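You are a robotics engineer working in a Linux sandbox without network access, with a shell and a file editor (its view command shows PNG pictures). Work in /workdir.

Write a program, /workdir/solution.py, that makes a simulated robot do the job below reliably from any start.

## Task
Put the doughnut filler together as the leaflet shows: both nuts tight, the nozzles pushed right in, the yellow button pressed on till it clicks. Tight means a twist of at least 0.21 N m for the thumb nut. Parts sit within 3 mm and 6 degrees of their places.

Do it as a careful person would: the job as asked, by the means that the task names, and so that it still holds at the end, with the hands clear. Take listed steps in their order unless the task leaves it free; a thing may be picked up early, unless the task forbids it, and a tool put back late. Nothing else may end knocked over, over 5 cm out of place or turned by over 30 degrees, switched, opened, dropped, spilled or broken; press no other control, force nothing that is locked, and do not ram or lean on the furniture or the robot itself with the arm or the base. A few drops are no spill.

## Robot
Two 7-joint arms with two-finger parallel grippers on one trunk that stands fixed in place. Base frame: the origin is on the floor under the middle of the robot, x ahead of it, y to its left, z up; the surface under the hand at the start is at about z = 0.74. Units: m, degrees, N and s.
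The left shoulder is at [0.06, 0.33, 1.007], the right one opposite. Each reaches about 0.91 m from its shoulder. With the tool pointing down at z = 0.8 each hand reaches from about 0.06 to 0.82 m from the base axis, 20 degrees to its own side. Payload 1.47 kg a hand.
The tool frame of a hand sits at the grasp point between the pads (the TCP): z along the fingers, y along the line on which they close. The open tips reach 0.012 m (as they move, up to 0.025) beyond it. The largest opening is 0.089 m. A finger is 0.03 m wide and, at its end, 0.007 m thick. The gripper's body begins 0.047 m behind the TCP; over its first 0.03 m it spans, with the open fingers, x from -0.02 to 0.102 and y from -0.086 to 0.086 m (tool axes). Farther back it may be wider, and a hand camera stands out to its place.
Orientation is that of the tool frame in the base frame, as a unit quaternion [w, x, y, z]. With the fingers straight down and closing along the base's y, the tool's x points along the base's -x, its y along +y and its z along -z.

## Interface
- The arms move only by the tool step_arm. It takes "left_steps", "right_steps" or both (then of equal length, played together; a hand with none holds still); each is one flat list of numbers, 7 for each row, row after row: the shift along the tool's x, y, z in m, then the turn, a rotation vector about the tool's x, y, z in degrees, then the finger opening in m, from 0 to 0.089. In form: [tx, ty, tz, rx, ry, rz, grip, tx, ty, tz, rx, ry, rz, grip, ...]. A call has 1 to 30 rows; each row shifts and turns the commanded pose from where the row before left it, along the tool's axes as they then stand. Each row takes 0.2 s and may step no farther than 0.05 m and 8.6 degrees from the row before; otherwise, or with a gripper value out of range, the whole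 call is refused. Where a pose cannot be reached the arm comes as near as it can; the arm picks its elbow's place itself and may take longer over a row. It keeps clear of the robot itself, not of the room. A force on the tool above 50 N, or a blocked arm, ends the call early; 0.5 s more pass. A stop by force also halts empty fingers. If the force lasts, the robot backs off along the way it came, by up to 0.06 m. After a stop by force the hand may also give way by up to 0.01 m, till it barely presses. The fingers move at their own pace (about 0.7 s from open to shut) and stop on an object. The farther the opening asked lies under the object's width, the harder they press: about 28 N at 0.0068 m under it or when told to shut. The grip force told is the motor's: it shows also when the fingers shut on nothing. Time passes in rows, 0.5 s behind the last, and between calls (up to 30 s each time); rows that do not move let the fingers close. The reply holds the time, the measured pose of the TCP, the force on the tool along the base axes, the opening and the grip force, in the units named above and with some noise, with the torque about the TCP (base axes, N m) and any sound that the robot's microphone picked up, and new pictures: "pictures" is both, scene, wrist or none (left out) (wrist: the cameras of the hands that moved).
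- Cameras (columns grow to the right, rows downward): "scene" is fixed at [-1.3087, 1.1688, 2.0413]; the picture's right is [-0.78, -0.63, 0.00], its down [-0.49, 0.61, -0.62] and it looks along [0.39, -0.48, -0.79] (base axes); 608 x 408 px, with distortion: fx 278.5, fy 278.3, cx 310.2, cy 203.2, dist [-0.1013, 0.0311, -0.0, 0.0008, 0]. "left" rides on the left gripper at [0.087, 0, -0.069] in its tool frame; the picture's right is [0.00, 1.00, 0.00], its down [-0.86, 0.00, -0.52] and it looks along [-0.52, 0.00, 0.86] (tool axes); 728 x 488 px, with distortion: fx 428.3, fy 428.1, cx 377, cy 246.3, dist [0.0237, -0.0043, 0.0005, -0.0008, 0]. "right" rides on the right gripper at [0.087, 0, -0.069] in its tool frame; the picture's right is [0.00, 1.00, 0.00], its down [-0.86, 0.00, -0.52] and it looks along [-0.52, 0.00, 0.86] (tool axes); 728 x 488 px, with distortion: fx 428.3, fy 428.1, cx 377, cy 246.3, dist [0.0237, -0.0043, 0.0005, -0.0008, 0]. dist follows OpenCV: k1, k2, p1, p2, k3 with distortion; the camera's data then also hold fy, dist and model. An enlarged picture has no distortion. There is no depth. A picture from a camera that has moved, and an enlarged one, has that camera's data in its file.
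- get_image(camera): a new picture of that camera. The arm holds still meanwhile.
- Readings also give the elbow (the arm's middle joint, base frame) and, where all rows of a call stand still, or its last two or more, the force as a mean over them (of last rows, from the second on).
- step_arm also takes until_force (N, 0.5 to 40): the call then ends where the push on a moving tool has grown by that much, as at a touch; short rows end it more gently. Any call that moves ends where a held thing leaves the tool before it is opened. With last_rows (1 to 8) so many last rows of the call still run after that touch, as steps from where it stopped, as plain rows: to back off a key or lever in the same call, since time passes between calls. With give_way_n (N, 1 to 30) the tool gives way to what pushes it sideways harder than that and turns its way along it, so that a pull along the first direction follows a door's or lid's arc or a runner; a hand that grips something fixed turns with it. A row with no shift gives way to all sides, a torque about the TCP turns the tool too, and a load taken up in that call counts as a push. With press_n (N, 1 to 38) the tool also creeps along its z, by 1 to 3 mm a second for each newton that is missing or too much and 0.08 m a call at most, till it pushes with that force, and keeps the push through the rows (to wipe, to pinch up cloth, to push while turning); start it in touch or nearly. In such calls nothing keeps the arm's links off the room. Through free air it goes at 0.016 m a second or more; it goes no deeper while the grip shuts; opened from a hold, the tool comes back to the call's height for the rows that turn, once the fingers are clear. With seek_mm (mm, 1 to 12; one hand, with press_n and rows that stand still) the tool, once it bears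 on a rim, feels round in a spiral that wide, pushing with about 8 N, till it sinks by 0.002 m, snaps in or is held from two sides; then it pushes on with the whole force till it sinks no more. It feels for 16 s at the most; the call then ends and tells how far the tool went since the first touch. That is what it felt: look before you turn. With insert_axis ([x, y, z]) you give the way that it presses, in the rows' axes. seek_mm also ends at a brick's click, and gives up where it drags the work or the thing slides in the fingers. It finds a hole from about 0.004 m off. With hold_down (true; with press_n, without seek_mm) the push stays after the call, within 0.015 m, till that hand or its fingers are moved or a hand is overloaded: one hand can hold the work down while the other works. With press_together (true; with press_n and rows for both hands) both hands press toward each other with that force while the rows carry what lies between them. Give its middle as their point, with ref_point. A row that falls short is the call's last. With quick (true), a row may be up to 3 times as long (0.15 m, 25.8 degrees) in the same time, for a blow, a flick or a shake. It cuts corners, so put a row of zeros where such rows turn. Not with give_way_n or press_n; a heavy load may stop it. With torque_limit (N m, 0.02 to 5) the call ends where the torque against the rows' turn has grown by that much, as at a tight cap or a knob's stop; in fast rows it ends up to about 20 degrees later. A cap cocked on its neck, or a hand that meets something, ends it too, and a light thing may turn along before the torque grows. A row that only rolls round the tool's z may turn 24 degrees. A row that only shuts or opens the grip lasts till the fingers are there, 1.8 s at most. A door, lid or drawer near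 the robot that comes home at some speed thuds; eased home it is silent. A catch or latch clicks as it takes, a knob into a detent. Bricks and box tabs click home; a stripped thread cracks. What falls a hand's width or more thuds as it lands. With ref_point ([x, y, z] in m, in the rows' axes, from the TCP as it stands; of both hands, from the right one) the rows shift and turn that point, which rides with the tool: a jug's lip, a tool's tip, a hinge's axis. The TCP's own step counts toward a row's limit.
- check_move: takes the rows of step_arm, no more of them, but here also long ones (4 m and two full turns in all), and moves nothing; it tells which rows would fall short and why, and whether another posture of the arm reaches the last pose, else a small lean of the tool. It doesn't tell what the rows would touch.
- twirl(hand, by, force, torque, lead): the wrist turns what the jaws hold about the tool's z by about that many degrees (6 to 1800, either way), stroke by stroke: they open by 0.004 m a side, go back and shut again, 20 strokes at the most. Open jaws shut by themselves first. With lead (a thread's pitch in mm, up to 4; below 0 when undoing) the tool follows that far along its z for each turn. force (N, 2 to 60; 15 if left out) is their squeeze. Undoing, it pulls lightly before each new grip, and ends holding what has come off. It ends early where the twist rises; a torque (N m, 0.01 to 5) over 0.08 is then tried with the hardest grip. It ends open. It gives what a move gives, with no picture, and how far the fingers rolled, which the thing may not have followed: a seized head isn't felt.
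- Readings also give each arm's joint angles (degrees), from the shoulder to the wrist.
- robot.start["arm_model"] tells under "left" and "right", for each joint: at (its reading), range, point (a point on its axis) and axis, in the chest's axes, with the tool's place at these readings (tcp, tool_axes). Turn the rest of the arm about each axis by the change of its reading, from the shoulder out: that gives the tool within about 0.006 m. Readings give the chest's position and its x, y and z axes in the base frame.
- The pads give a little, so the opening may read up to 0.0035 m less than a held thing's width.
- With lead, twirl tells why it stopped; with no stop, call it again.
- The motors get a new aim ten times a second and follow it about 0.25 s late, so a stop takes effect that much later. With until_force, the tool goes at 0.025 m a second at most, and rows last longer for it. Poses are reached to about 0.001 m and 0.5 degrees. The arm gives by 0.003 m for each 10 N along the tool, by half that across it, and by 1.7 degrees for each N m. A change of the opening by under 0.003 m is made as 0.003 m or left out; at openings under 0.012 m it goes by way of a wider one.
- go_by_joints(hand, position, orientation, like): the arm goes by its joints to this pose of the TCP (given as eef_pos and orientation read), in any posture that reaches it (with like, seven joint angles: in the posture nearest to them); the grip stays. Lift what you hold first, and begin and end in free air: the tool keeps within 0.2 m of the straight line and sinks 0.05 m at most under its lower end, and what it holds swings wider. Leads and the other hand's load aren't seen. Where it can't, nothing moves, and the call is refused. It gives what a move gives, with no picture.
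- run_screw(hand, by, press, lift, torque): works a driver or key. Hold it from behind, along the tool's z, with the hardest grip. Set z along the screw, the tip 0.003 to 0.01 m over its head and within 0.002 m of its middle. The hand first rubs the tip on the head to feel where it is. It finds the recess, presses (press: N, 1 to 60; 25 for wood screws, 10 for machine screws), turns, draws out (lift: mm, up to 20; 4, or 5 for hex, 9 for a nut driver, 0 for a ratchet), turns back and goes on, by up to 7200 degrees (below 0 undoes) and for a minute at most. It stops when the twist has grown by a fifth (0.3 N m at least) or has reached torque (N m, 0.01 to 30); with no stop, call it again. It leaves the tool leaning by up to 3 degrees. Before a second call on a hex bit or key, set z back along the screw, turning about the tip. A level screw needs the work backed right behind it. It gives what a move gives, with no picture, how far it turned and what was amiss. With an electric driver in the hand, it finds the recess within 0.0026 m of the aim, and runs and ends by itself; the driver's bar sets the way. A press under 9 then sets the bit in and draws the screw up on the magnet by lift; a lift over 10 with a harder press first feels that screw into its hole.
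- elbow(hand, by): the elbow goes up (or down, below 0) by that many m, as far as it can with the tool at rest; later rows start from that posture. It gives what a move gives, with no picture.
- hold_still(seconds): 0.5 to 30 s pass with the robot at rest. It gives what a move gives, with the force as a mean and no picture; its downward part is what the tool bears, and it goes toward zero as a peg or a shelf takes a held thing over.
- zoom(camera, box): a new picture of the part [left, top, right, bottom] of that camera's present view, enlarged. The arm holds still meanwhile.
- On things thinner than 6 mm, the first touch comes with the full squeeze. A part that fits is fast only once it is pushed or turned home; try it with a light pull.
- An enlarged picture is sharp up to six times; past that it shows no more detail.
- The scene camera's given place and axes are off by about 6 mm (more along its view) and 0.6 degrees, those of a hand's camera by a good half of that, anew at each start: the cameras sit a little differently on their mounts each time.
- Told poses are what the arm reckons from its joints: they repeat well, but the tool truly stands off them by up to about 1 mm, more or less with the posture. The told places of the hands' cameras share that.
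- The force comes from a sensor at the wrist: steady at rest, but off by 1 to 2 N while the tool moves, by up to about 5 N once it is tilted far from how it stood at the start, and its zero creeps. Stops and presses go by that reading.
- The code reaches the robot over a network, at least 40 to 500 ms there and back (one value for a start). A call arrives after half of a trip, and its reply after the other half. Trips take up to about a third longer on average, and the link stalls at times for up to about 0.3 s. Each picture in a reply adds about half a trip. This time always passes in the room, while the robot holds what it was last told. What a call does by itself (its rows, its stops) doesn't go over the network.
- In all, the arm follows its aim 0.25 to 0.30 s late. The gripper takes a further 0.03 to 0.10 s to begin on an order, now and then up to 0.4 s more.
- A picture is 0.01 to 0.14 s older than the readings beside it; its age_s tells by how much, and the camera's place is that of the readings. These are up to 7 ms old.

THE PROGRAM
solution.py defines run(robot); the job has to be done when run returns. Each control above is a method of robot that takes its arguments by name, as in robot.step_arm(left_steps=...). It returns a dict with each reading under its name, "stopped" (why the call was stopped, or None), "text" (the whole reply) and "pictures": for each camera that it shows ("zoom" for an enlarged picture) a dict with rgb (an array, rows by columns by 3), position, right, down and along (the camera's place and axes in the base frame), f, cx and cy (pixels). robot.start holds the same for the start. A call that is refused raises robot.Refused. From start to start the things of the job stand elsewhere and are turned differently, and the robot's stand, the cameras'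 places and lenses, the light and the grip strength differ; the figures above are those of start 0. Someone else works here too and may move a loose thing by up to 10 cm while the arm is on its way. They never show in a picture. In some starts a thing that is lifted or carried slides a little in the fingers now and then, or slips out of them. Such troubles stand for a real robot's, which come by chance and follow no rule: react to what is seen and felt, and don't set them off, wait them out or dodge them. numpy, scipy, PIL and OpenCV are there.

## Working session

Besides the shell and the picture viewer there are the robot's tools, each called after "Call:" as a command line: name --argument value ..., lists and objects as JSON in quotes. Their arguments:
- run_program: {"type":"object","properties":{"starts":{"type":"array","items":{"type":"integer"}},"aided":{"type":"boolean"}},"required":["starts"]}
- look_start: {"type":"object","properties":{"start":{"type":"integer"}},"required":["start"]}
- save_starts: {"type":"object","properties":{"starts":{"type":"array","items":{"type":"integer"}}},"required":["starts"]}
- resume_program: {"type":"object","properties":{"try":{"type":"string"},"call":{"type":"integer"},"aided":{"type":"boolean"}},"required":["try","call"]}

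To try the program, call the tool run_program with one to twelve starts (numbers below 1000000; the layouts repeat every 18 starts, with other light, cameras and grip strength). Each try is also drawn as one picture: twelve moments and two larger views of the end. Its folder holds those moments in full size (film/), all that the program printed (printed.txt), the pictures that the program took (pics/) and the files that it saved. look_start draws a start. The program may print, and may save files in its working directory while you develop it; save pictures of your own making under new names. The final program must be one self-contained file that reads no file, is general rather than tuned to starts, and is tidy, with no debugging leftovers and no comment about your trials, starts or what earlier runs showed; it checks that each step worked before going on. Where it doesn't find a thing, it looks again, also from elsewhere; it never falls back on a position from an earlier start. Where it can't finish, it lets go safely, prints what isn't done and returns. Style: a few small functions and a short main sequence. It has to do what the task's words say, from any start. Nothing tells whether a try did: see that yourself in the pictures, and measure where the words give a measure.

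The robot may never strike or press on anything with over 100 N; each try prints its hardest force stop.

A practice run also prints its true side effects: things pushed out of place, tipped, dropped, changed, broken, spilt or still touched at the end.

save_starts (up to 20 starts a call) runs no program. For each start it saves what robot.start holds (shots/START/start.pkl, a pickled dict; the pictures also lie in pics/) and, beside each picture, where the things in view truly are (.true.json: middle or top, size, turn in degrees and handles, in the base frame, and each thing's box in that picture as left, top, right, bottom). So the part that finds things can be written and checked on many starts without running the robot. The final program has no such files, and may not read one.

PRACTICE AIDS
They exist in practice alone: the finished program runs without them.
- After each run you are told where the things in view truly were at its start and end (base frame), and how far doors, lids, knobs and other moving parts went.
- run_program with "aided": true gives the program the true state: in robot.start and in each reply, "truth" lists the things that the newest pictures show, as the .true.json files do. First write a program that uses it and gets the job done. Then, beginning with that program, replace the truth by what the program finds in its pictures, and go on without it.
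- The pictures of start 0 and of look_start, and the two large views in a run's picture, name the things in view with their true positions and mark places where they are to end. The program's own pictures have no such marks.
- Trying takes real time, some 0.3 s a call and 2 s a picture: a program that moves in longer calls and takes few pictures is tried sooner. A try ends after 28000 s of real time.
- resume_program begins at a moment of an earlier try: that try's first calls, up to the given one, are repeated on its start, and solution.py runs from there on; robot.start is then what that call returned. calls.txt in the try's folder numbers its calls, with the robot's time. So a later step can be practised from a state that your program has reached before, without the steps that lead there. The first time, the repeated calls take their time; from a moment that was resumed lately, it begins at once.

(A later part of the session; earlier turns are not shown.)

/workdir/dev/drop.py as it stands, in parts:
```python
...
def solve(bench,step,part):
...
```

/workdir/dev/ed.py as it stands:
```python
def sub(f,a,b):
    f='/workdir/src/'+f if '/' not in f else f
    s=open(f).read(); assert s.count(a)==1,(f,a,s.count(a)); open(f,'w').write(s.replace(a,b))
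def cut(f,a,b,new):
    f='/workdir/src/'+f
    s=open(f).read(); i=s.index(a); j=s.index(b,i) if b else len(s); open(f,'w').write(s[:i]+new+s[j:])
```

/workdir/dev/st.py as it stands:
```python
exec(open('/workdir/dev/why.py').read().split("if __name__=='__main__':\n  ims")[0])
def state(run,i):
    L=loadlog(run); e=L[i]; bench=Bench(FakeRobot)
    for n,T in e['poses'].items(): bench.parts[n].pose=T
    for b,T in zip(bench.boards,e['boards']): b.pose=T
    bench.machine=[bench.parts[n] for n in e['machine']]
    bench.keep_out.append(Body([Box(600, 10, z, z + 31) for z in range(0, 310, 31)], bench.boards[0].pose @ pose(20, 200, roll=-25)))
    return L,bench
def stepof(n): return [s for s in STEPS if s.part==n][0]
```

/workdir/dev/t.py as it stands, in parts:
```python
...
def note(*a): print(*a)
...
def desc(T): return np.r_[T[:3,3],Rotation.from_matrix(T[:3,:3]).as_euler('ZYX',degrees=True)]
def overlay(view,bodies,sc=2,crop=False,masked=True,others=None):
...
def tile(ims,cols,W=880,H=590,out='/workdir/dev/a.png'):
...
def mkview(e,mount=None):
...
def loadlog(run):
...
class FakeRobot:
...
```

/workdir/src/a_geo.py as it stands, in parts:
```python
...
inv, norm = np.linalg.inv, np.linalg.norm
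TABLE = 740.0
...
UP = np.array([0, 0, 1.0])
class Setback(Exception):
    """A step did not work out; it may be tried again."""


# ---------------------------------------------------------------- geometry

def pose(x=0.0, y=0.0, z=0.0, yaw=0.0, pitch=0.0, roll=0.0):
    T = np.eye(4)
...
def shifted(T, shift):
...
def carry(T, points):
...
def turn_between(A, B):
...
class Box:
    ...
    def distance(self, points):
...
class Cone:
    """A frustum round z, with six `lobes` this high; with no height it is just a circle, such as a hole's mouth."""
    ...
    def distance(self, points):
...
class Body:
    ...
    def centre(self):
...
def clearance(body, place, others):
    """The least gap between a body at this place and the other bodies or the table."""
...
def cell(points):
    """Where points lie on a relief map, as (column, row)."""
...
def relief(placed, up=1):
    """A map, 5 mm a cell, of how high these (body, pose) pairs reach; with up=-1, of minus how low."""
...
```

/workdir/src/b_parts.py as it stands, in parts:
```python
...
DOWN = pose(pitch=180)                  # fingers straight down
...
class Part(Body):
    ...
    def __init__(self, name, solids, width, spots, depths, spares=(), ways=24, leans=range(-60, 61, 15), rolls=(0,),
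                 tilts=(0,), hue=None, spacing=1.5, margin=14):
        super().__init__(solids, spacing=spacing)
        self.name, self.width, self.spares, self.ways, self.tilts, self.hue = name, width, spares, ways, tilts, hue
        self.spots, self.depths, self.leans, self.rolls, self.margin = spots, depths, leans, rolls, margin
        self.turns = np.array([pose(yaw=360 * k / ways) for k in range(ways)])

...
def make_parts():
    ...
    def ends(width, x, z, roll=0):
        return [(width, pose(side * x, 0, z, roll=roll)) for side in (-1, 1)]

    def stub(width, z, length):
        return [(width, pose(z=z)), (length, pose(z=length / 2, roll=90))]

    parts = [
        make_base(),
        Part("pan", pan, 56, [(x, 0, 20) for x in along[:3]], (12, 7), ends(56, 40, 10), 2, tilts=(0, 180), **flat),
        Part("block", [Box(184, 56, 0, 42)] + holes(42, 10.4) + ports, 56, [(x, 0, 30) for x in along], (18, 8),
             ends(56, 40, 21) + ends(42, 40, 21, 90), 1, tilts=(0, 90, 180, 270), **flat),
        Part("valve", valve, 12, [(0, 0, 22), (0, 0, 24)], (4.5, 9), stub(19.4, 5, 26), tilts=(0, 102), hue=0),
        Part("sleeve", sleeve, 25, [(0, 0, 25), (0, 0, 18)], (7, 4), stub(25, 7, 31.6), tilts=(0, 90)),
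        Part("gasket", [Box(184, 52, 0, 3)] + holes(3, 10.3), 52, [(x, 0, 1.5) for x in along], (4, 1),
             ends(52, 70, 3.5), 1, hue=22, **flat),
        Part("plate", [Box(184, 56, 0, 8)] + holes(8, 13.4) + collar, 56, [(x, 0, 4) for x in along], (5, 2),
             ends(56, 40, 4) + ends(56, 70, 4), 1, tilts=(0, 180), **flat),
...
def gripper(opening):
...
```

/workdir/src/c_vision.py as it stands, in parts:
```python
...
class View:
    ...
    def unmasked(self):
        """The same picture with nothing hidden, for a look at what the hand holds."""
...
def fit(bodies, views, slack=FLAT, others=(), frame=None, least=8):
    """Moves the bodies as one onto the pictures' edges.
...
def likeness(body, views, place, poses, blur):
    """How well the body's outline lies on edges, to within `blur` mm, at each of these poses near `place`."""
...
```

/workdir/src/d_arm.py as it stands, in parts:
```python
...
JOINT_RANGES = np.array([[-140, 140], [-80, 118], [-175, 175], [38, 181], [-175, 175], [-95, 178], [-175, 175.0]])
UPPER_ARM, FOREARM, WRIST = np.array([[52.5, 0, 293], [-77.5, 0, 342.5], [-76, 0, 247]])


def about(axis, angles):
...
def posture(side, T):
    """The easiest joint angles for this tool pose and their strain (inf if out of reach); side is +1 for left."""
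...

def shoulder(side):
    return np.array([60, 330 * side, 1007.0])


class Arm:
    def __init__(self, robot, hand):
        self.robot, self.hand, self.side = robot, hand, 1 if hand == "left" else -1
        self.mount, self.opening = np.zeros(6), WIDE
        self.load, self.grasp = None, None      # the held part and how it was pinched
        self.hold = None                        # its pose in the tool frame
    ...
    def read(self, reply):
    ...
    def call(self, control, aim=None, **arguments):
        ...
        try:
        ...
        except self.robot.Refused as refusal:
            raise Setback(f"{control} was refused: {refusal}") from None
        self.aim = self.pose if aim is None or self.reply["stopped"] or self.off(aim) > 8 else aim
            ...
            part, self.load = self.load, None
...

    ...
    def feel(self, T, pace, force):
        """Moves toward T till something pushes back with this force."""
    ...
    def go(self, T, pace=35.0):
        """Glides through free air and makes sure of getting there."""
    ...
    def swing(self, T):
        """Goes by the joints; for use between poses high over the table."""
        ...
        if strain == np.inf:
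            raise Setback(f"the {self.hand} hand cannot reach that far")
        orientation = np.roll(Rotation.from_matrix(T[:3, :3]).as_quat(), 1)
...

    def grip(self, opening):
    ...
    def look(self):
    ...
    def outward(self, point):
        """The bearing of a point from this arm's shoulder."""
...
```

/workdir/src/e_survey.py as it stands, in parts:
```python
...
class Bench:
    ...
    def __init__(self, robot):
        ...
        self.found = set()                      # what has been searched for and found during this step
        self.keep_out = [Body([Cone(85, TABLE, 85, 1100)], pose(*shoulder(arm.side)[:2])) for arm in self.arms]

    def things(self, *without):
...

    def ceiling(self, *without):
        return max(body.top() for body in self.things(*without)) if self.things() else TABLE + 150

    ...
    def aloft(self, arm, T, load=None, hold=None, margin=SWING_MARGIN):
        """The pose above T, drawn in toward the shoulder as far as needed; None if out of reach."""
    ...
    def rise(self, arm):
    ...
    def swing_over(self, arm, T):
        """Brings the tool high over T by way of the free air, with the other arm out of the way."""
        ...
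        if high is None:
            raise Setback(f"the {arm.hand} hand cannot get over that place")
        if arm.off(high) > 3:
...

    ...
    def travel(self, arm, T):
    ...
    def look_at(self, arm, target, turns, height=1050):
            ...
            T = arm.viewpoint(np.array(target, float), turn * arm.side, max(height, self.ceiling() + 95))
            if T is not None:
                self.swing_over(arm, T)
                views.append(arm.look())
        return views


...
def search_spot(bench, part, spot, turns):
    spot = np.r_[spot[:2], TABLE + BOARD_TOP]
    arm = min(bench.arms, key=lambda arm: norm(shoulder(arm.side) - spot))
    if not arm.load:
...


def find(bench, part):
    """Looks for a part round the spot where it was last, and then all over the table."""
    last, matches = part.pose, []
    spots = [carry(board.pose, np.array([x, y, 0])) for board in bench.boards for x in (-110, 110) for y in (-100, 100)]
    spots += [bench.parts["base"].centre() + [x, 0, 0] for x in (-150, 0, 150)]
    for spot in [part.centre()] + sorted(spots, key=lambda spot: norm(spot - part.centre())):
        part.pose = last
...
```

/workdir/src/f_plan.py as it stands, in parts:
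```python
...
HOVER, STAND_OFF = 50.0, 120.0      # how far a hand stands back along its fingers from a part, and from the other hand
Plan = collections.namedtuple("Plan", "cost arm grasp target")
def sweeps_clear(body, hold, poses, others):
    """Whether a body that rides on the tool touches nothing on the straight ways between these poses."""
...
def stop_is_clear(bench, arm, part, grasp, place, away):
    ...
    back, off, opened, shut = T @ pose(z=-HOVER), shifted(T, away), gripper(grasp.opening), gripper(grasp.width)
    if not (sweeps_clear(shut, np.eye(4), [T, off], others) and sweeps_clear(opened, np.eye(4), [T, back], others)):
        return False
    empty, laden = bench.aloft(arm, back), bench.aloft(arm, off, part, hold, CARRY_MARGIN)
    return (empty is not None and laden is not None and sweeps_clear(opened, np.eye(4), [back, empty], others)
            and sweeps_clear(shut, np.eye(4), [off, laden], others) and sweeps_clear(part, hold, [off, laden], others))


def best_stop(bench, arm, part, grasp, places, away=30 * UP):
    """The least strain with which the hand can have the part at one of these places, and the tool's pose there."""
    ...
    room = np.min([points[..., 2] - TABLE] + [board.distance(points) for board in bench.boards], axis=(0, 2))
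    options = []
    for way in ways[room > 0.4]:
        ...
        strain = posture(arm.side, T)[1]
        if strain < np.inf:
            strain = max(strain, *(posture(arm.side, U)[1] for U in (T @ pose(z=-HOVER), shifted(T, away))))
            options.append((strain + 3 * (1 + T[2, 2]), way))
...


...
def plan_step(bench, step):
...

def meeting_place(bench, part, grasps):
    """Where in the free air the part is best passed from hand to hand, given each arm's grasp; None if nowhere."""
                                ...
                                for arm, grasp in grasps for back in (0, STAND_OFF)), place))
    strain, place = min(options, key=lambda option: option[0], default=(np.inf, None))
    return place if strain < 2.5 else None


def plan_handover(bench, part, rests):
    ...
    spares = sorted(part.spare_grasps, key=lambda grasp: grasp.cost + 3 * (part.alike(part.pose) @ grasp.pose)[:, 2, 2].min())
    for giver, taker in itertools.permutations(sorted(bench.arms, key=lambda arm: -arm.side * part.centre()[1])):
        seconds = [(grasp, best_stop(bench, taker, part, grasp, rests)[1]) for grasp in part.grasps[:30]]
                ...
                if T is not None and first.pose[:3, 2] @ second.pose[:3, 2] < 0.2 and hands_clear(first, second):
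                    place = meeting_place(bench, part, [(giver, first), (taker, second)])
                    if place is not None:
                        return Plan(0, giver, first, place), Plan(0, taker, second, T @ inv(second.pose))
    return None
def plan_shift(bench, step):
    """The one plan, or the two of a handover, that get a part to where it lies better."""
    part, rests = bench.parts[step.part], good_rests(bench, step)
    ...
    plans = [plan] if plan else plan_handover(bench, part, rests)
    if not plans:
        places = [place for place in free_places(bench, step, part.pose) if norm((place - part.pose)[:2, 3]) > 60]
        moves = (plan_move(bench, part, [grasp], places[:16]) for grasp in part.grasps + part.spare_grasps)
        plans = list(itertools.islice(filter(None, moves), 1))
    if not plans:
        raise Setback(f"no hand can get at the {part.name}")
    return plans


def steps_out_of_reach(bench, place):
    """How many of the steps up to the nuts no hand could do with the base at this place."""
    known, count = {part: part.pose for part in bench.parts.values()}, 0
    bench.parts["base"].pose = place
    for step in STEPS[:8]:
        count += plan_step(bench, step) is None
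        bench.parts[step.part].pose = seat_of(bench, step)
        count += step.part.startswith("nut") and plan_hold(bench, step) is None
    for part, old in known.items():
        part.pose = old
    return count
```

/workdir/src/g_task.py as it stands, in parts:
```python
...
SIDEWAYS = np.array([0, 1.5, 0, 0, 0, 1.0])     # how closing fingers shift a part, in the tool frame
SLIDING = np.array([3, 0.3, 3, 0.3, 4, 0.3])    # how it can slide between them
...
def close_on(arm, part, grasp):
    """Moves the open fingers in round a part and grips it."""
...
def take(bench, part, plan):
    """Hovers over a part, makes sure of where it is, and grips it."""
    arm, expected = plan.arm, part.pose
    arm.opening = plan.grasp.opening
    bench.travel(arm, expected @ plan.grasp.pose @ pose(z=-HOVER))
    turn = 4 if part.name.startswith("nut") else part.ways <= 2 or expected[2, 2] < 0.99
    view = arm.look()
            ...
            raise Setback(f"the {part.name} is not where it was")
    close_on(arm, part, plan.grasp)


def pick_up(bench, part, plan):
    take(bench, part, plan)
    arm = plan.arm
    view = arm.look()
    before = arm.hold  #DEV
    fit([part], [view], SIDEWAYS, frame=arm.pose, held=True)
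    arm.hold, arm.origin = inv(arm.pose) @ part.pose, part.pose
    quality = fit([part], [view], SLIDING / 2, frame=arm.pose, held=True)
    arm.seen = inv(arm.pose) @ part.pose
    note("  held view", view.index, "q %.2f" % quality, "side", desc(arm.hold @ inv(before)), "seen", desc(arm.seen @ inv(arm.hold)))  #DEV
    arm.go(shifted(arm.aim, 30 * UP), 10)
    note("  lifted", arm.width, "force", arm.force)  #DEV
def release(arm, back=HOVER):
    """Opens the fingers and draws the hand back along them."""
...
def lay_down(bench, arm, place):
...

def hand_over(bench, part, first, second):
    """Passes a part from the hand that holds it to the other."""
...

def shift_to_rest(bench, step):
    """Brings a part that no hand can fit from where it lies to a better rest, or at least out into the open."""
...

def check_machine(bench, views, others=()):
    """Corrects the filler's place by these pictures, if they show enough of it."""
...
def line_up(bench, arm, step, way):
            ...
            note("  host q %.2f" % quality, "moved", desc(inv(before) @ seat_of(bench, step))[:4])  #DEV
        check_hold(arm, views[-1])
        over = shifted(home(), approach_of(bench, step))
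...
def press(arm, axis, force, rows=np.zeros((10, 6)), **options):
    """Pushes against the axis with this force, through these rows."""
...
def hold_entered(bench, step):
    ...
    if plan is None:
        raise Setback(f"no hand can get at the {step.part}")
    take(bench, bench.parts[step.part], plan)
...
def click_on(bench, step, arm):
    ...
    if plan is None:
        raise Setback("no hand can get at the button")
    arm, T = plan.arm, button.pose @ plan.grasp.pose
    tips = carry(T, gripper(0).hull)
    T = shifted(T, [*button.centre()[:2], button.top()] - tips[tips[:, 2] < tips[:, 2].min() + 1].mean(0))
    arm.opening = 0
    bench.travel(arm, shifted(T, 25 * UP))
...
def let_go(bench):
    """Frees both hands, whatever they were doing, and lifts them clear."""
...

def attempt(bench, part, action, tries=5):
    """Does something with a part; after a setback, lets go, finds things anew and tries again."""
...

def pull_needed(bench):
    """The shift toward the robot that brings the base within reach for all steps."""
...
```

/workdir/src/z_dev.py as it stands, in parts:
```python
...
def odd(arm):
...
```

```bash
cd /workdir; export OMP_NUM_THREADS=1; cat > /tmp/e.py <<'E'
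exec(open('/workdir/dev/ed.py').read())
sub('a_geo.py','''    """A step did not work out; it may be tried again."""
''','''    """A step did not work out; it may be tried again."""


class NoWay(Setback):
    """No way was found for a move, so nothing has moved."""
''')
sub('b_parts.py','''(12, 7), ends(56, 40, 10), 2, tilts=(0, 180), **flat),''','''(12, 7),
             ends(56, 40, 10) + ends(20, 40, 10, 90), 2, tilts=(0, 90, 180), **flat),''')
sub('b_parts.py','self.name, self.width, self.spares','self.name, self.width, self.spares')
sub('d_arm.py','raise Setback(f"{control} was refused','raise NoWay(f"{control} was refused')
sub('d_arm.py','raise Setback(f"the {self.hand} hand cannot reach that far")','raise NoWay(f"the {self.hand} hand cannot reach that far")')
sub('e_survey.py','raise Setback(f"the {arm.hand} hand cannot get over that place")','raise NoWay(f"the {arm.hand} hand cannot get over that place")')
sub('e_survey.py','''            if T is not None:
                self.swing_over(arm, T)
                views.append(arm.look())
''','''            if T is not None:
                with contextlib.suppress(NoWay):
                    self.swing_over(arm, T)
                    views.append(arm.look())
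''')
sub('e_survey.py','''        self.keep_out = [''','''        self.tried, self.shunned = [], []       # this step's grips as (arm, tool pose), and those not to be repeated
        self.keep_out = [''')
cut('e_survey.py','''    spots = [carry(board.pose, np.array([x, y, 0]))''','''    for spot in [part.centre()]''','''    middle = (bench.boards[0].centre() + bench.boards[1].centre()) / 2
    spots = [np.array([x, middle[1] + y, TABLE]) for x in (340, 560, 780) for y in range(-440, 441, 220)]
''')
sub('f_plan.py','''        if strain < np.inf:
            strain = max(''','''        if strain < np.inf and not is_shunned(bench, arm, T):
            strain = max(''')
sub('f_plan.py','''def best_stop(''','''def is_shunned(bench, arm, T):
    return any(other is arm and norm((U - T)[:3, 3]) < 25 and norm(turn_between(U, T)) < 25 for other, U in bench.shunned)


def best_stop(''')
cut('f_plan.py','def meeting_place(','    options = []','''def meeting_places(bench, part, grasps):
    """Where in the free air the part can be passed from hand to hand, given each arm's grasp; the easiest first."""
''')
sub('f_plan.py','''    strain, place = min(options, key=lambda option: option[0], default=(np.inf, None))
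    return place if strain < 2.5 else None
''','''    return [place for strain, place in sorted(options, key=lambda option: option[0]) if strain < 2.5]
''')
sub('f_plan.py','''                    place = meeting_place(bench, part, [(giver, first), (taker, second)])
                    if place is not None:
                        return Plan(0, giver, first, place),''','''                    places = meeting_places(bench, part, [(giver, first), (taker, second)])
                    if len(places) > 2:
                        return Plan(0, giver, first, places),''')
sub('f_plan.py','''that get a part to where it lies better."""''','''that get a part to where it lies better; none if it cannot be gripped."""''')
sub('f_plan.py','''    if not plans:
        raise Setback(f"no hand can get at the {part.name}")
    return plans
''','''    return plans


def touching(T, point):
    """T shifted so that the lowest edge of the shut fingertips is at this point."""
    tips = carry(T, gripper(0).hull)
    return shifted(T, point - tips[tips[:, 2] < tips[:, 2].min() + 1].mean(0))


def plan_drag(bench, part):
    """A hand, its pose with the shut fingertips on top of the part, and the shift that draws the part into the open."""
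    others, loose = bench.things(part) + bench.keep_out, shifted(part.pose, 3 * UP)
    room = 5 * cv2.distanceTransform(np.uint8(relief([(b, b.pose) for b in others]) < part.centre()[2]), cv2.DIST_L2, 3)
    shifts = sorted((60 * pose(yaw=yaw)[:3, 0] for yaw in range(0, 360, 20)), key=lambda shift: norm(
        (part.centre() + shift)[:2] - [450, 0]) / 2 - min(room[tuple(cell(part.centre() + shift)[::-1])], 100))
    column = part.centre() + np.outer(range(80), UP)
    top = column[np.flatnonzero(part.distance(column) < 1).max(initial=0)]
    for shift, lean, arm, turn in itertools.product(shifts[:9], range(0, 61, 15), bench.arms, range(0, 360, 30)):
        T = touching(pose(yaw=arm.outward(top), pitch=-lean) @ pose(yaw=turn) @ DOWN, top)
        way = [T @ pose(z=-HOVER), T, shifted(T, shift), shifted(T, shift) @ pose(z=-HOVER)]
        if all(posture(arm.side, U)[1] < 3 for U in way) and not is_shunned(bench, arm, T):
            high = bench.aloft(arm, way[0])
            if (high is not None and sweeps_clear(gripper(0), np.eye(4), [high, *way], others)
                    and sweeps_clear(part, np.eye(4), [shifted(loose, shift / 4), shifted(loose, shift)], others)):
                return arm, T, shift
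    raise NoWay(f"no hand can get at the {part.name}")
''')
g='g_task.py'
sub(g,'''    arm.opening = plan.grasp.opening
    bench.travel(arm, expected @''','''    arm.opening = plan.grasp.opening
    bench.tried.append((arm, expected @ plan.grasp.pose))
    bench.travel(arm, expected @''')
sub(g,'''    close_on(arm, part, plan.grasp)

''','''    close_on(arm, part, plan.grasp)
    return quality

''')
sub(g,'''makes sure of where it is, and grips it."""''','''makes sure of where it is, and grips it; returns how clearly it was seen."""''')
cut(g,'def pick_up(','    note("  held view"','''def pick_up(bench, part, plan):
    arm, clearness = plan.arm, take(bench, part, plan)
    view = arm.look().unmasked()
    before = arm.hold  #DEV
    fit([part], [view], SIDEWAYS, frame=arm.pose)
    arm.hold = inv(arm.pose) @ part.pose
    quality = fit([part], [view], SLIDING / 2, frame=arm.pose)
    if part.ways <= 2 and quality < 0.55 * clearness and part not in bench.found:
        raise Setback(f"the {part.name} has moved between the fingers")
    arm.seen, arm.origin = inv(arm.pose) @ part.pose, arm.pose @ arm.hold
''')
cut(g,'def hand_over(','    try:\n','''def meet(bench, first, second):
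    """Brings the hands face to face, at the first of the planned places to which both arms find a way."""
    bench.rise(first.arm)
    second.arm.grip(second.grasp.opening)
    for place in first.target[:10]:
        with contextlib.suppress(NoWay):
            first.arm.swing(place @ inv(first.arm.hold) @ pose(z=-STAND_OFF))
            second.arm.swing(place @ second.grasp.pose @ pose(z=-STAND_OFF))
            return first.arm.go(place @ inv(first.arm.hold), 15)
        note("  no way to meet")  #DEV
    raise Setback("the hands found no way to each other")


def hand_over(bench, part, first, second):
    """Passes a part from the hand that holds it to the other."""
    giver, taker = first.arm, second.arm
    meet(bench, first, second)
''')
cut(g,'def shift_to_rest(','def check_machine(','''def drag_out(bench, part):
    """Draws a part that no hand can grip out into the open, with the fingertips pressed on it."""
    arm, T, shift = plan_drag(bench, part)
    note("drag", arm.hand, desc(T), shift)  #DEV
    arm.opening = 0
    bench.tried.append((arm, T))
    bench.travel(arm, T @ pose(z=-HOVER))
    arm.go(T @ pose(z=-10), 15)
    arm.feel(shifted(T, -4 * UP), 2.5, 4)
    note("  touched", desc(inv(T) @ arm.pose), arm.force)  #DEV
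    press(arm, UP, 4 + part.radius / 15, [np.r_[shift @ arm.pose[:3, :3] / 15, 0, 0, 0]] * 15)
    note("  dragged", (arm.pose - T)[:3, 3], arm.force, odd(arm))  #DEV
    release(arm)


def shift_to_rest(bench, step):
    """Brings a part that no hand can fit from where it lies to a better rest, or at least out into the open."""
    part, plans = bench.parts[step.part], plan_shift(bench, step)
    if plans:
        note("shift", len(plans), "to", desc(plans[-1].target))  #DEV
        pick_up(bench, part, plans[0])
        if len(plans) > 1:
            hand_over(bench, part, *plans)
        lay_down(bench, plans[-1].arm, plans[-1].target)
    else:
        drag_out(bench, part)
    find(bench, part)


def search_fingers(part, view, tool):
    """Finds a part that has slid or swung far between the pads; returns how well it fits there, and its pose."""
    pads, ranked, found = tool @ pose(z=15), [], []
    slides = pads @ np.array([pose(x, 0, z) for x in range(-18, 19, 3) for z in range(-6, 31, 3)]) @ inv(pads)
    for lean, roll in itertools.product(range(-39, 40, 3), (-6, -3, 0, 3, 6)):
        place = pads @ pose(0, 0, 0, 0, lean, roll) @ inv(pads) @ part.pose
        scores = likeness(part, [view], place, slides @ place, 1.5)
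        ranked.append((scores.max(), slides[scores.argmax()] @ place))
    for _, part.pose in sorted(ranked, key=lambda item: -item[0])[:8]:
        fit([part], [view], SLIDING + 1, frame=tool)
        found.append((np.nan_to_num(fit([part], [view], SLIDING + 1, frame=tool)), part.pose))
    return max(found, key=lambda item: item[0])


def check_hold(arm, view):
    """Allows for the held part having slid in the fingers."""
    part, view = arm.load, view.unmasked()
    part.pose = arm.pose @ arm.seen
    unmoved = fit([part], [view], np.full(6, 0.02), frame=arm.pose)
    quality = fit([part], [view], SLIDING, frame=arm.pose)
    if quality < 0.13 * (1 + (part.radius > 50)):
        quality, part.pose = search_fingers(part, view, arm.pose)
        note("  searched fingers q %.2f" % quality)  #DEV
        if quality < 0.35 and part not in bench_found(arm):
            raise Setback(f"the {part.name} has shifted in the fingers")
    seen = inv(arm.pose) @ part.pose
    slid = norm(carry(seen, part.hull) - carry(arm.seen, part.hull), axis=1).max()
    note("  hold view", view.index, "q %.2f %.2f" % (unmoved, quality), "slid %.1f" % slid, desc(seen @ inv(arm.seen)))  #DEV
    if quality > unmoved + 0.15 and slid > 1.5:
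        arm.hold, arm.seen = seen @ inv(arm.seen) @ arm.hold, seen
    part.pose = arm.pose @ arm.hold


'''.replace(' and part not in bench_found(arm)',''))
sub(g,'''    arm, T = plan.arm, button.pose @ plan.grasp.pose
    tips = carry(T, gripper(0).hull)
    T = shifted(T, [*button.centre()[:2], button.top()] - tips[tips[:, 2] < tips[:, 2].min() + 1].mean(0))
''','''    arm, T = plan.arm, touching(button.pose @ plan.grasp.pose, np.r_[button.centre()[:2], button.top()])
''')
cut(g,'def attempt(','def pull_needed','''def attempt(bench, part, action, tries=7):
    """Does something with a part; after a setback, lets go, finds things anew and tries again, in time another way."""
    bench.found, bench.tried, bench.shunned = set(), [], []
    for arm in bench.arms:
        arm.heard = ""
    for count in range(tries):
        try:
            if count:
                find(bench, part)
            return action()
        except Setback as setback:
            print(f"{part.name}: {setback}")
            note("SETBACK", setback, desc(part.pose))  #DEV
            bench.shunned = [] if isinstance(setback, NoWay) and bench.shunned else bench.tried[1:]
            let_go(bench)
            if "filler" in str(setback):
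                find(bench, bench.machine[0])
    raise Setback(f"the {part.name} could not be dealt with")


''')
sub(g,'''raise Setback(f"no hand can get at the {step.part}")''','''raise NoWay(f"no hand can get at the {step.part}")''')
sub(g,'''raise Setback("no hand can get at the button")''','''raise NoWay("no hand can get at the button")''')
E
python3 /tmp/e.py; cat > /tmp/s.py <<'E'
exec(open('/workdir/dev/st.py').read())
L=loadlog('024_start105'); ims=[]
for i in range(141,147):
    e=L[i]; part=PARTS['hopper']; v=mkview(e).unmasked(); P1=part.pose=e['pose']@e['hold']; t=time.time()
    q,part.pose=search_fingers(part,v,e['pose']); print(i,'%.2f'%q,desc(inv(e['pose'])@part.pose@inv(P1)@e['pose']),(inv(e['pose'])@part.pose)[:3,3],time.time()-t); ims.append(overlay(v,[part]))
tile(ims,3,660,443)
for run,i,n in (('024_start102',65,'valve'),('024_start104',140,'nozzle 2'),('024_start100',31,'block')):
    L,bench=state(run,i); part=bench.parts[n]; t=time.time()
    try: a,T,s=plan_drag(bench,part); print(n,a.hand,T[:3,3],lean(T),s,time.time()-t)
    except Setback as e: print(e,time.time()-t)
E
python3 /tmp/s.py
```

```text
141 0.71 [ 3.4   0.78 22.22 -0.92 14.71 -3.08] [ 37.03 -37.46 157.04] 3.735273838043213
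142 0.68 [ 2.97  0.72 22.27 -0.7  14.13 -2.85] [ 35.34 -37.94 157.28] 3.715688705444336
143 0.68 [ 3.24  1.18 18.5  -0.74 14.22 -3.85] [ 36.01 -35.08 154.08] 3.7133493423461914
144 0.67 [ 2.93  1.34 18.64 -0.01 14.23 -3.6 ] [ 36.13 -35.11 154.06] 3.9498651027679443
145 0.70 [ 3.06  1.22 18.48 -0.25 10.65 -4.5 ] [ 27.69 -33.14 156.26] 3.821338653564453
146 0.70 [ 2.53  1.32 18.62 -0.34 10.65 -4.4 ] [ 27.08 -33.34 156.34] 3.6610090732574463
valve left [ 609.08 -120.2   779.71] 0 [30.   51.96  0.  ] 0.19431638717651367
nozzle 2 left [710.2   74.01 777.76] 0 [-45.96  38.57   0.  ] 0.29521703720092773
no hand can get at the block 32.155670166015625
```

View /workdir/dev/a.png

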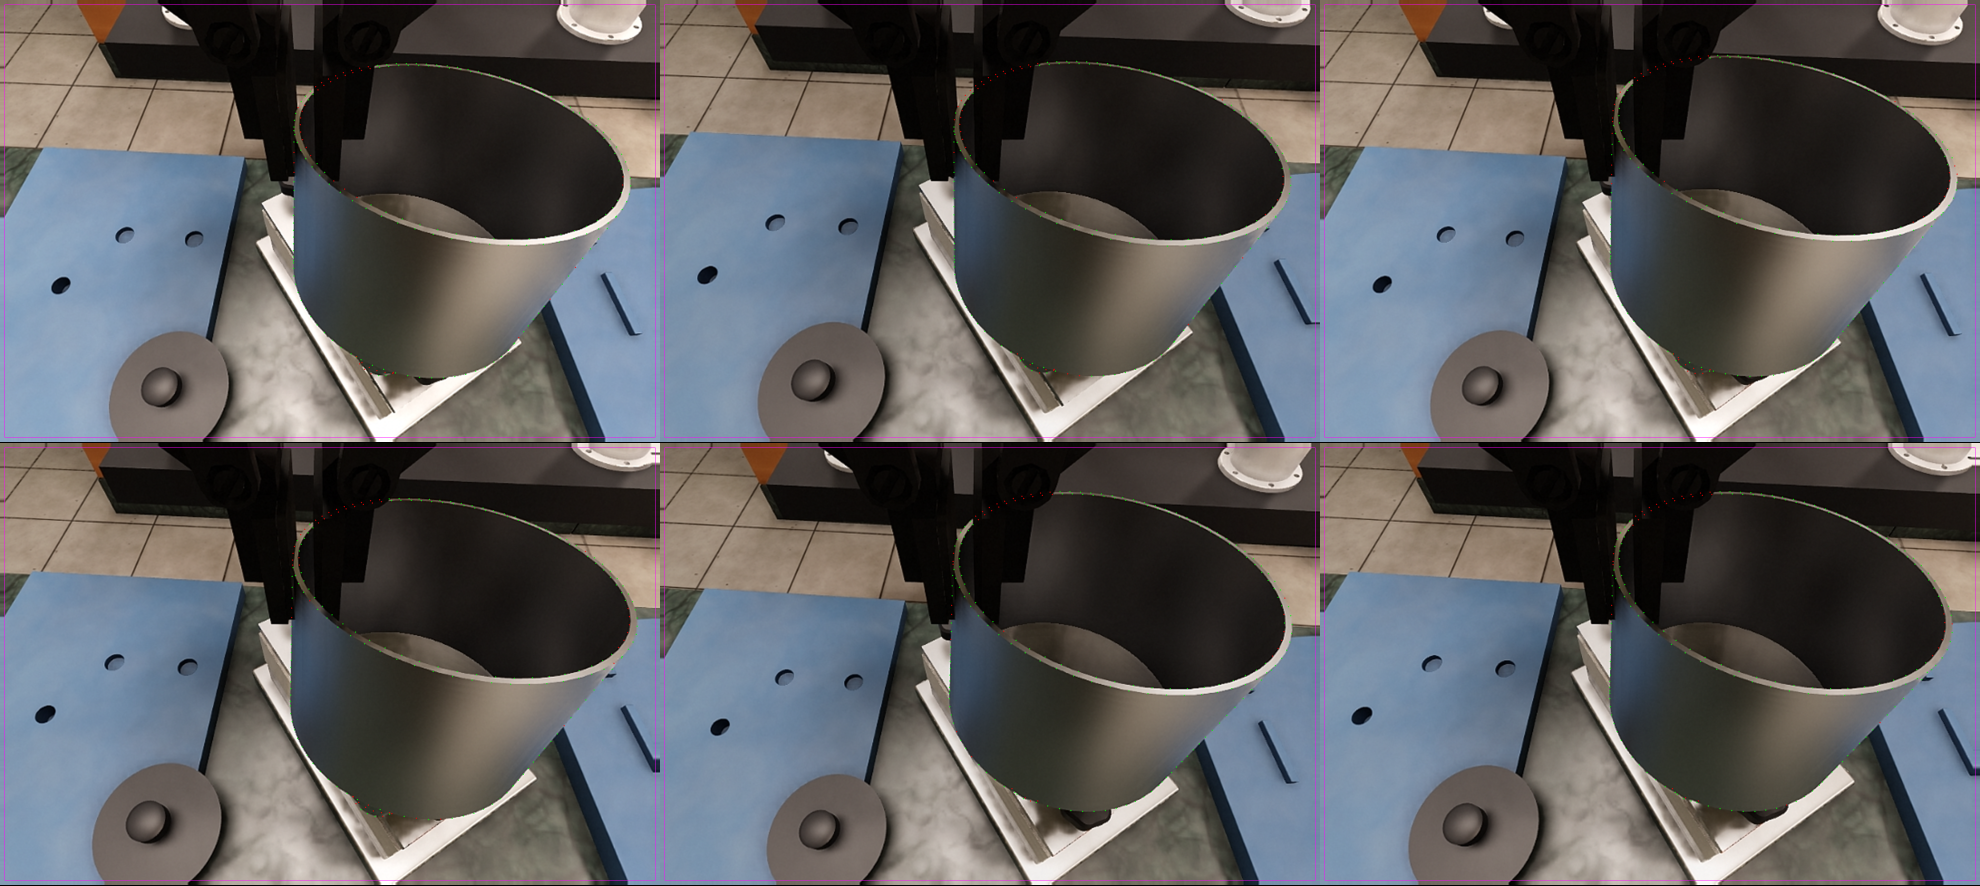

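```bash
cd /workdir; export OMP_NUM_THREADS=1; cat > /tmp/e.py <<'E'
exec(open('/workdir/dev/ed.py').read())
g='g_task.py'
sub(g,'def check_hold(arm, view):','def check_hold(bench, arm, view):')
sub(g,'check_hold(arm, views[-1])','check_hold(bench, arm, views[-1])')
sub(g,'''        if quality < 0.35:
            raise Setback(f"the {part.name} has shifted''','''        if quality < 0.35 and part not in bench.found:
            raise Setback(f"the {part.name} has shifted''')
sub(g,'if quality < 0.13 * (1 + (part.radius > 50)):','if quality < (0.26 if part.radius > 50 else 0.13):')
sub(g,'if quality > unmoved + 0.15 and slid > 1.5:','if quality > max(unmoved + 0.15, 0.3) and slid > 1.5:')
sub('e_survey.py','''    def ceiling(self''','''    def arms_near(self, point):
        return sorted(self.arms, key=lambda arm: norm(shoulder(arm.side) - point))

    def ceiling(self''')
sub('e_survey.py','arm = min(bench.arms, key=lambda arm: norm(shoulder(arm.side) - spot))','arm = bench.arms_near(spot)[0]')
sub('f_plan.py','sorted(bench.arms, key=lambda arm: -arm.side * part.centre()[1])','bench.arms_near(part.centre())')
cut('f_plan.py','''    column = part.centre()''','''    raise NoWay(f"no hand can get at the {part''','''    shifts = [shift for shift in shifts[:9]
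              if sweeps_clear(part, np.eye(4), [shifted(loose, shift / 4), shifted(loose, shift)], bench.things(part))]
    column = part.centre() + np.outer(range(80), UP)
    top = column[np.flatnonzero(part.distance(column) < 1).max(initial=0)]
    for shift, lean, arm, turn in itertools.product(shifts, range(0, 61, 15), bench.arms_near(top), range(0, 360, 30)):
        T = touching(pose(yaw=arm.outward(top), pitch=-lean) @ pose(yaw=turn) @ DOWN, top)
        way = [T @ pose(z=-HOVER), T, shifted(T, shift), shifted(T, shift) @ pose(z=-HOVER)]
        if all(posture(arm.side, U)[1] < 2 for U in way) and not is_shunned(bench, arm, T):
            high = bench.aloft(arm, way[0])
            if high is not None and sweeps_clear(gripper(0), np.eye(4), [high, *way], others):
                return arm, T, shift
''')
sub('f_plan.py','shifted(part.pose, 3 * UP)','shifted(part.pose, 8 * UP)')
E
python3 /tmp/e.py; cat > /tmp/s.py <<'E'
exec(open('/workdir/dev/st.py').read())
for run,i,n in (('024_start102',65,'valve'),('024_start104',140,'nozzle 2'),('024_start100',31,'block')):
    L,bench=state(run,i); part=bench.parts[n]; t=time.time()
    try: a,T,s=plan_drag(bench,part); print(n,a.hand,T[:3,3],lean(T),s,time.time()-t,posture(a.side,T))
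    except Setback as e: print(e,time.time()-t)
L,bench=state('024_start102',182); T=L[182]['pose']@pose(z=50); print(T[:3,3],posture(1,T),posture(1,T@pose(2.95,0,-5.8)))
L,bench=state('024_start108',72); p=plan_step(bench,stepof('plunger')); T=bench.parts['plunger'].pose@p.grasp.pose; print(p.cost,T[:3,3],T[:3,2],posture(1,T),posture(1,T@pose(z=-50)))
print([j['range'] for j in FakeRobot.start['arm_model']['left']['joints']] if 'joints' in FakeRobot.start['arm_model']['left'] else FakeRobot.start['arm_model']['left'])
E
python3 /tmp/s.py
```

```text
valve right [ 609.08 -120.2   779.71] 0 [30.   51.96  0.  ] 0.3336601257324219 (array([20.91, 35.92,  0.  , 98.96,  0.  , 45.12, 30.  ]), np.float64(0.0))
nozzle 2 left [710.2   74.01 777.76] 0 [-45.96  38.57   0.  ] 0.25408029556274414 (array([ 36.76,  64.72, -31.55,  54.24,  30.7 ,  67.93, 168.  ]), np.float64(1.4540260541019654))
block left [809.21 107.95 823.95] 30 [-30.   -51.96   0.  ] 0.376589298248291 (array([  16.94,   54.2 ,   -0.66,   71.33,    1.89,   24.49, -122.  ]), np.float64(0.001111832543541718))
[657.9  -31.27 781.9 ] (array([32.41, 60.34, -2.5 , 55.17,  2.44, 64.64,  0.  ]), np.float64(0.043326172824165)) (array([32.4 , 60.97, -2.58, 53.06,  2.5 , 66.12,  0.  ]), np.float64(0.12538958220749358))
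5.0544347614681975 [ 332.8  -309.58  790.8 ] [ 0.62 -0.35 -0.71] (array([109.77,  56.24, -46.1 , 100.88,  -6.7 ,   6.35,  66.  ]), np.float64(0.6029057246336237)) (array([117.66,  49.56, -50.57, 108.3 ,  -9.37,   8.12,  68.  ]), np.float64(0.7347886761705592))
{'at': [28.88, 9.67, 12.06, 83.42, -2.01, 87.19, -139.27], 'range': [[-175.0, 175.0], [-116.0, 118.0], [-175.0, 175.0], [-3.0, 181.0], [-175.0, 175.0], [-95.0, 178.0], [-175.0, 175.0]], 'point': [[0.06, 0.33, 0.0], [0.06, 0.33, 0.0], [0.1031, 0.3062, 0.2888], [0.1421, 0.2722, 0.2802], [0.4055, 0.0478, 0.3403], [0.4055, 0.0478, 0.3403], [0.4629, -0.0019, 0.2432]], 'axis': [[0.0, 0.0, -1.0], [0.483, 0.8756, 0.0], [-0.1471, 0.0812, -0.9858], [0.6527, 0.7568, -0.0351], [-0.7551, 0.6537, 0.0503], [0.6545, 0.7561, 0.0], [0.001, -0.0009, 1.0]], 'slides': [False, False, False, False, False, False, False], 'tcp': [0.4627, -0.0017, 0.0934], 'tool_axes': [[-1.0, 0.0026, 0.001], [0.0026, 1.0, 0.0009], [-0.001, 0.0009, -1.0]]}
```

```bash
cd /workdir; export OMP_NUM_THREADS=1; (python3 dev/lay.py 0 1 2 3 4 5 6 7 8 > /tmp/l0a & python3 dev/lay.py 9 10 11 12 13 14 15 16 17 > /tmp/l0b; wait); cat > /tmp/e.py <<'E'
exec(open('/workdir/dev/ed.py').read())
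sub('d_arm.py','''def shoulder(side):
    return np.array([60, 330 * side, 1007.0])
''','''def shoulder(side):
    return np.array([60, 330 * side, 1007.0])


def elbow(side, T):
    """The forearm's pose for this tool pose."""
    q = posture(side, T)[0]
    return pose(*shoulder(side), -side * q[0], q[1]) @ pose(yaw=-side * q[2]) @ pose(*UPPER_ARM, 0, q[3])
''')
sub('d_arm.py','''[-76, 0, 247]])
''','''[-76, 0, 247]])
FOREARM_TUBE = Body([Cone(47, z, 47, z + 30, pose(FOREARM[0])) for z in range(120, 390, 30)])
''')
sub('f_plan.py','''[T, back], others)):
        return False
''','''[T, back], others)
            and clearance(FOREARM_TUBE, elbow(arm.side, T), bench.things(part)) > 0):
        return False
''')
sub('f_plan.py','''            if high is not None and sweeps_clear(gripper(0), np.eye(4), [high, *way], others):
''','''            if (high is not None and sweeps_clear(gripper(0), np.eye(4), [high, *way], others)
                    and clearance(FOREARM_TUBE, elbow(arm.side, T), bench.things(part)) > 0):
''')
E
python3 /tmp/e.py; (python3 dev/lay.py 0 1 2 3 4 5 6 7 8 > /tmp/l1a & python3 dev/lay.py 9 10 11 12 13 14 15 16 17 > /tmp/l1b; wait); diff <(cat /tmp/l0? | sed 's/ [0-9]*$//') <(cat /tmp/l1? | sed 's/ [0-9]*$//'); cat > /tmp/s.py <<'E'
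exec(open('/workdir/dev/st.py').read())
L,bench=state('024_start102',182); T=L[182]['pose']@pose(z=50); part=bench.parts['lid']
print(clearance(FOREARM_TUBE,elbow(1,T),bench.things(part)),carry(elbow(1,T),FOREARM),bench.parts['hopper'].pose[:3,3],bench.parts['hopper'].top())
print(solve(bench,stepof('lid'),part))
E
python3 /tmp/s.py; cut -c1-330 /tmp/l1a | sed -n 2,4p
```

```text
1.0306653084238633 [ 592.65    6.75 1029.05] [597.12  90.2  850.77] 996.7719988583563
(True, ['fit l0/0'])
0 [ 385.  -32. -142.] pan:l0/0(0.0) bloc:l0/0(0.0) valv:r0/0(1.3) slee:r0/0(0.0) gask:r0/0(0.1) plat:l0/0(0.1) nut 1:l0/0(0.0) nut 2:r0/0(0.1) nozz1:l0/0(0.5) nozz2:l0/0(0.5) plun:r0/0(0.0) butt:r0/0(0.0) hopp:r0/0(0.0) lid:r0/0(0.2) 17
1 [ 376. -289.  179.] pan:r0/0(0.0) bloc:r0/0(0.0) valv:r0/0(0.0) slee:r0/0(0.0) gask:r0/0(0.6) plat:r0/0(0.0) nut 1:r0/0(0.0) nut 2:r0/0(0.2) nozz1:r0/0(0.5) nozz2:l0/0(0.5) plun:r0/0(0.0) butt:r0/0(0.0) hopp:r0/0(0.0) lid:r0/0(0.0) 8
2 [ 410.  -22. -108.] pan:l0/0(0.0) bloc:l0/0(0.1) valv:l15/15(1.3) slee:r0/0(0.5) gask:r0/0(0.0) plat:l0/0(0.0) nut 1:l0/0(0.0) nut 2:l0/0(0.0) nozz1:l0/0(0.5) nozz2:l0/0(0.5) plun:r0/0(0.2) butt:l0/0(0.0) hopp:r0/0(0.0) lid:r0/0(0.0) 20
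```

```bash
cd /workdir; export OMP_NUM_THREADS=1; sed -i 's/Cone(47, z, 47, z + 30/Cone(62, z, 62, z + 30/' src/d_arm.py; (python3 dev/lay.py 0 1 2 3 4 5 6 7 8 > /tmp/l1a & python3 dev/lay.py 9 10 11 12 13 14 15 16 17 > /tmp/l1b; wait); diff <(cat /tmp/l0? | sed 's/ [0-9]*$//') <(cat /tmp/l1? | sed 's/ [0-9]*$//'); python3 /tmp/s.py; python3 dev/mk.py r6 3 024_start102 valve; echo "LOST={'valve':(609,-120)}" >> solution.py; sed -n 183,188p runs/024_start102/calls.txt
```

```text
-13.748956993576662 [ 592.65    6.75 1029.05] [597.12  90.2  850.77] 996.7719988583563
(True, ['fit r15/15'])
resume at call 170
183 540.9 s step_arm
184 542.2 s step_arm
185 543.4 s step_arm
186 546.0 s go_by_joints
187 546.8 s step_arm
188 552.8 s go_by_joints
```

Call:
resume_program --try "024_start102" --call 191

```text
start 102: the program ran to its end; ended at 768 s after 76 calls; force stops 0; side effects: none; picture: runs/027_start102/film.png
truly, at the start (base frame, m): doughnut filler base middle [0.547, 0.076, 0.804], turned -115.0 degrees; drip pan middle [0.473, -0.197, 0.772], turned -94.0 degrees; pump block middle [0.669, 0.369, 0.783], turned -89.0 degrees; red valve middle [0.467, -0.327, 0.775], turned -94.0 degrees; green sleeve middle [0.542, -0.332, 0.778], turned -94.0 degrees; gasket middle [0.481, 0.367, 0.771], turned -89.0 degrees; head plate middle [0.573, 0.368, 0.782], turned -89.0 degrees; custard hopper middle [0.697, -0.332, 0.817], turned -94.0 degrees; hopper lid middle [0.707, -0.192, 0.78], turned -94.0 degrees; plunger middle [0.605, -0.286, 0.792], turned -94.0 degrees; filling nozzle middle [0.749, 0.439, 0.779], turned 1.0 degrees; filling nozzle middle [0.75, 0.311, 0.779], turned 1.0 degrees; thumb nut middle [0.553, -0.162, 0.77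], turned -94.0 degrees; thumb nut middle [0.548, -0.237, 0.77], turned -94.0 degrees; plunger button middle [0.608, -0.206, 0.776], turned -94.0 degrees; drying board middle [0.597, -0.255, 0.751], turned -94.0 degrees
truly, at the end (base frame, m): doughnut filler base middle [0.547, 0.076, 0.804], turned -115.0 degrees; drip pan middle [0.51, 0.093, 0.778], turned -116.0 degrees; pump block middle [0.583, 0.06, 0.821], turned -115.0 degrees; red valve middle [0.597, 0.091, 0.839], turned -110.0 degrees; gasket middle [0.482, 0.367, 0.771], turned -89.0 degrees; head plate middle [0.573, 0.368, 0.782], turned -89.0 degrees; custard hopper middle [0.697, -0.332, 0.817], turned -94.0 degrees; hopper lid middle [0.707, -0.192, 0.78], turned -94.0 degrees; filling nozzle middle [0.749, 0.439, 0.779], turned 0.0 degrees; drying board middle [0.61, 0.368, 0.761], turned -89.0 degrees; drying board middle [0.597, -0.255, 0.751], turned -94.0 degrees
```

```bash
cd /workdir; grep -v "  find " runs/027_start102/notes.txt | sed -E 's/ +/ /g' | cut -c1-170; python3 dev/mk.py r6 2 024_start100 block; echo "LOST={'block':(808,98)}" >> solution.py
```

```text
[177 573s] FIND valve 0.66 round [ 609. -120.] at [ 608.95 -120.38 748.45] [-75.47 -0. 102. ]
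[177 573s] == valve 10:31:06 cpu 14
[177 573s] drag right [ 608.95 -120.38 779.71 -9.1 0. 180. ] [30. 51.96 0. ]
[181 611s] touched [ 0.68 0.12 -3.79 -0.15 0.34 0.03] [0.3 0.7 0.7]
[182 614s] dragged [ 28.95 51.78 -14.31] [ 0. 0.4 -0.1] 
[191 631s] FIND valve 0.64 round [ 608.95 -120.38] at [ 599.49 -103.26 748.45] [-98.29 0. 102. ]
[191 631s] shift 2 to [ 472.7 -196.4 763. -150. 0. 0. ]
[194 666s] pick valve right lean 15 view 6 q 0.63 moved [-0.13 0.13 0.61 0.04 -0.19 -0. ]
[197 669s] gripped 19.7 22.4 force [0.2 0.4 0.1] off [-0.01 -0.04 -0.09 -0.19 -0.05 -0.07]
[198 670s] held view 7 q 0.37 side [ 0. -0.19 -0. 0.23 -0. -0. ] seen [ 0.11 0. -0.25 0.01 0.55 -0. ]
[199 672s] lifted 19.7 force [ 0.1 0.5 -0.5]
[206 688s] handover view 8 q 0.62 moved [-0.8 -0.24 1.4 -0.25 -0.37 -0.09] [-0.2 1.3 0.2] [-0.5 1.7 -0.6]
[209 692s] gripped 11.6 20.4 force [-0.4 2.4 -0.8] off [ 0.48 -0.12 0.05 -0.08 -0.02 -0.09]
[215 706s] carried [282. 207. 141. 142. 141. 114. 96. 79. 79. 79.] off 0.8 [55.1 47.8 -5. 69.7 4.1 62.4 79.8]
[228 735s] FIND valve 0.91 round [ 473.08 -196.88] at [ 472.99 -196.35 775. ] [-0. -0. 0.]
[232 747s] pick valve left lean 0 view 12 q 0.75 moved [-0.58 -0.82 0. 0. -0. 0. ]
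[235 751s] gripped 11.6 18.9 force [0.2 0.1 0. ] off [ 0.12 -0.24 0.02 -0.02 -0.25 -0.05]
[236 752s] held view 13 q 0.28 side [ 0. -0.36 0. 0.04 0. 0. ] seen [-0.46 0.05 -0.38 -0. 1.62 -0. ]
[237 754s] lifted 11.6 force [ 0.1 0.1 -0.4]
[239 759s] carried [ 94. 78. 108. 183. 183. 158. 164.] off 0.8 [21.4 26. 3.1 92.6 -1.4 61.8 15.3]
[240 760s] machine view [14] q 0.58 moved [ 0.26 -0.16 0.57 -0.03]
[240 760s] host q 0.70 moved [ 0.03 -0.17 -0. 0.05]
[240 760s] hold view 14 q 0.30 0.35 slid 0.5 [ 0.42 0.16 0.05 -0. -1.15 0.02]
[242 764s] lowered False short 0.3 off [ 0.28 -0.32 -0. -0.15 -0.09 0.02] [-0.7 0.3 4.2] [0.04, 0.09, -0.01] 
[245 767s] machine view [15] q 0.63 moved [ 0.01 0.08 -0.02 -0.02]
[245 767s] placed view [15] q 0.47 misfit [0.57 0.87 1.25]
[246 768s] == end 10:35:16 cpu 99
resume at call 51
```

Call:
resume_program --try "024_start100" --call 74

```text
start 100: the program ran to its end; ended at 4078 s after 696 calls; force stops 0; side effects: pump block on the floor; picture: runs/028_start100/film.png
truly, at the start (base frame, m): doughnut filler base middle [0.636, -0.009, 0.804], turned -79.0 degrees; drip pan middle [0.553, -0.294, 0.772], turned -77.0 degrees; pump block middle [0.724, 0.277, 0.783], turned -91.0 degrees; red valve middle [0.584, -0.42, 0.775], turned -77.0 degrees; green sleeve middle [0.657, -0.404, 0.778], turned -77.0 degrees; gasket middle [0.536, 0.279, 0.771], turned -91.0 degrees; head plate middle [0.628, 0.278, 0.782], turned -91.0 degrees; custard hopper middle [0.747, -0.452, 0.813], turned 91.0 degrees; hopper lid middle [0.776, -0.224, 0.78], turned -77.0 degrees; plunger middle [0.705, -0.342, 0.792], turned -77.0 degrees; filling nozzle middle [0.805, 0.345, 0.779], turned -1.0 degrees; filling nozzle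 middle [0.803, 0.217, 0.779], turned -1.0 degrees; thumb nut middle [0.62, -0.238, 0.77], turned -77.0 degrees; thumb nut middle [0.637, -0.311, 0.77], turned -77.0 degrees; plunger button middle [0.686, -0.265, 0.776], turned -77.0 degrees; drying board middle [0.664, 0.278, 0.761], turned -91.0 degrees
truly, at the end (base frame, m): doughnut filler base middle [0.636, -0.009, 0.804], turned -79.0 degrees; pump block middle [0.549, 0.017, 0.028], turned 78.0 degrees; red valve middle [0.584, -0.42, 0.775], turned -77.0 degrees; gasket middle [0.542, 0.279, 0.771], turned -90.0 degrees; head plate middle [0.628, 0.278, 0.782], turned -91.0 degrees; custard hopper middle [0.747, -0.452, 0.813], turned 91.0 degrees; hopper lid middle [0.776, -0.224, 0.78], turned -77.0 degrees; filling nozzle middle [0.806, 0.345, 0.779], turned -1.0 degrees; filling nozzle middle [0.804, 0.223, 0.779], turned 1.0 degrees; drying board middle [0.664, 0.278, 0.761], turned -91.0 degrees; checked napkin middle [0.642, 0.533, 0.758], its own corners [[0.718, 0.596, 0.741], [0.647, 0.54, 0.741], [0.691, 0.427, 0.741], [0.531, 0.581, 0.741]], 29% lying open
block: no hand can get at the block
block: the block is not between the fingers
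block: the fingers met something on the way to the block
block: the block is not between the fingers
block: the block is not between the fingers
block: the block is not between the fingers
block: the block is not between the fingers
Traceback (most recent call last):
  File "solution.py", line 1868, in run
    checkpoint(bench,step.part); attempt(bench,bench.parts[step.part],lambda: fit_part(bench,step))
                                 ~~~~~~~^^^^^^^^^^^^^^^^^^^^^^^^^^^^^^^^^^^^^^^^^^^^^^^^^^^^^^^^^^^
  File "solution.py", line 1753, in attempt
    raise Setback(f"the {part.name} could not be dealt with")
<run_path>.Setback: the block could not be dealt with
```

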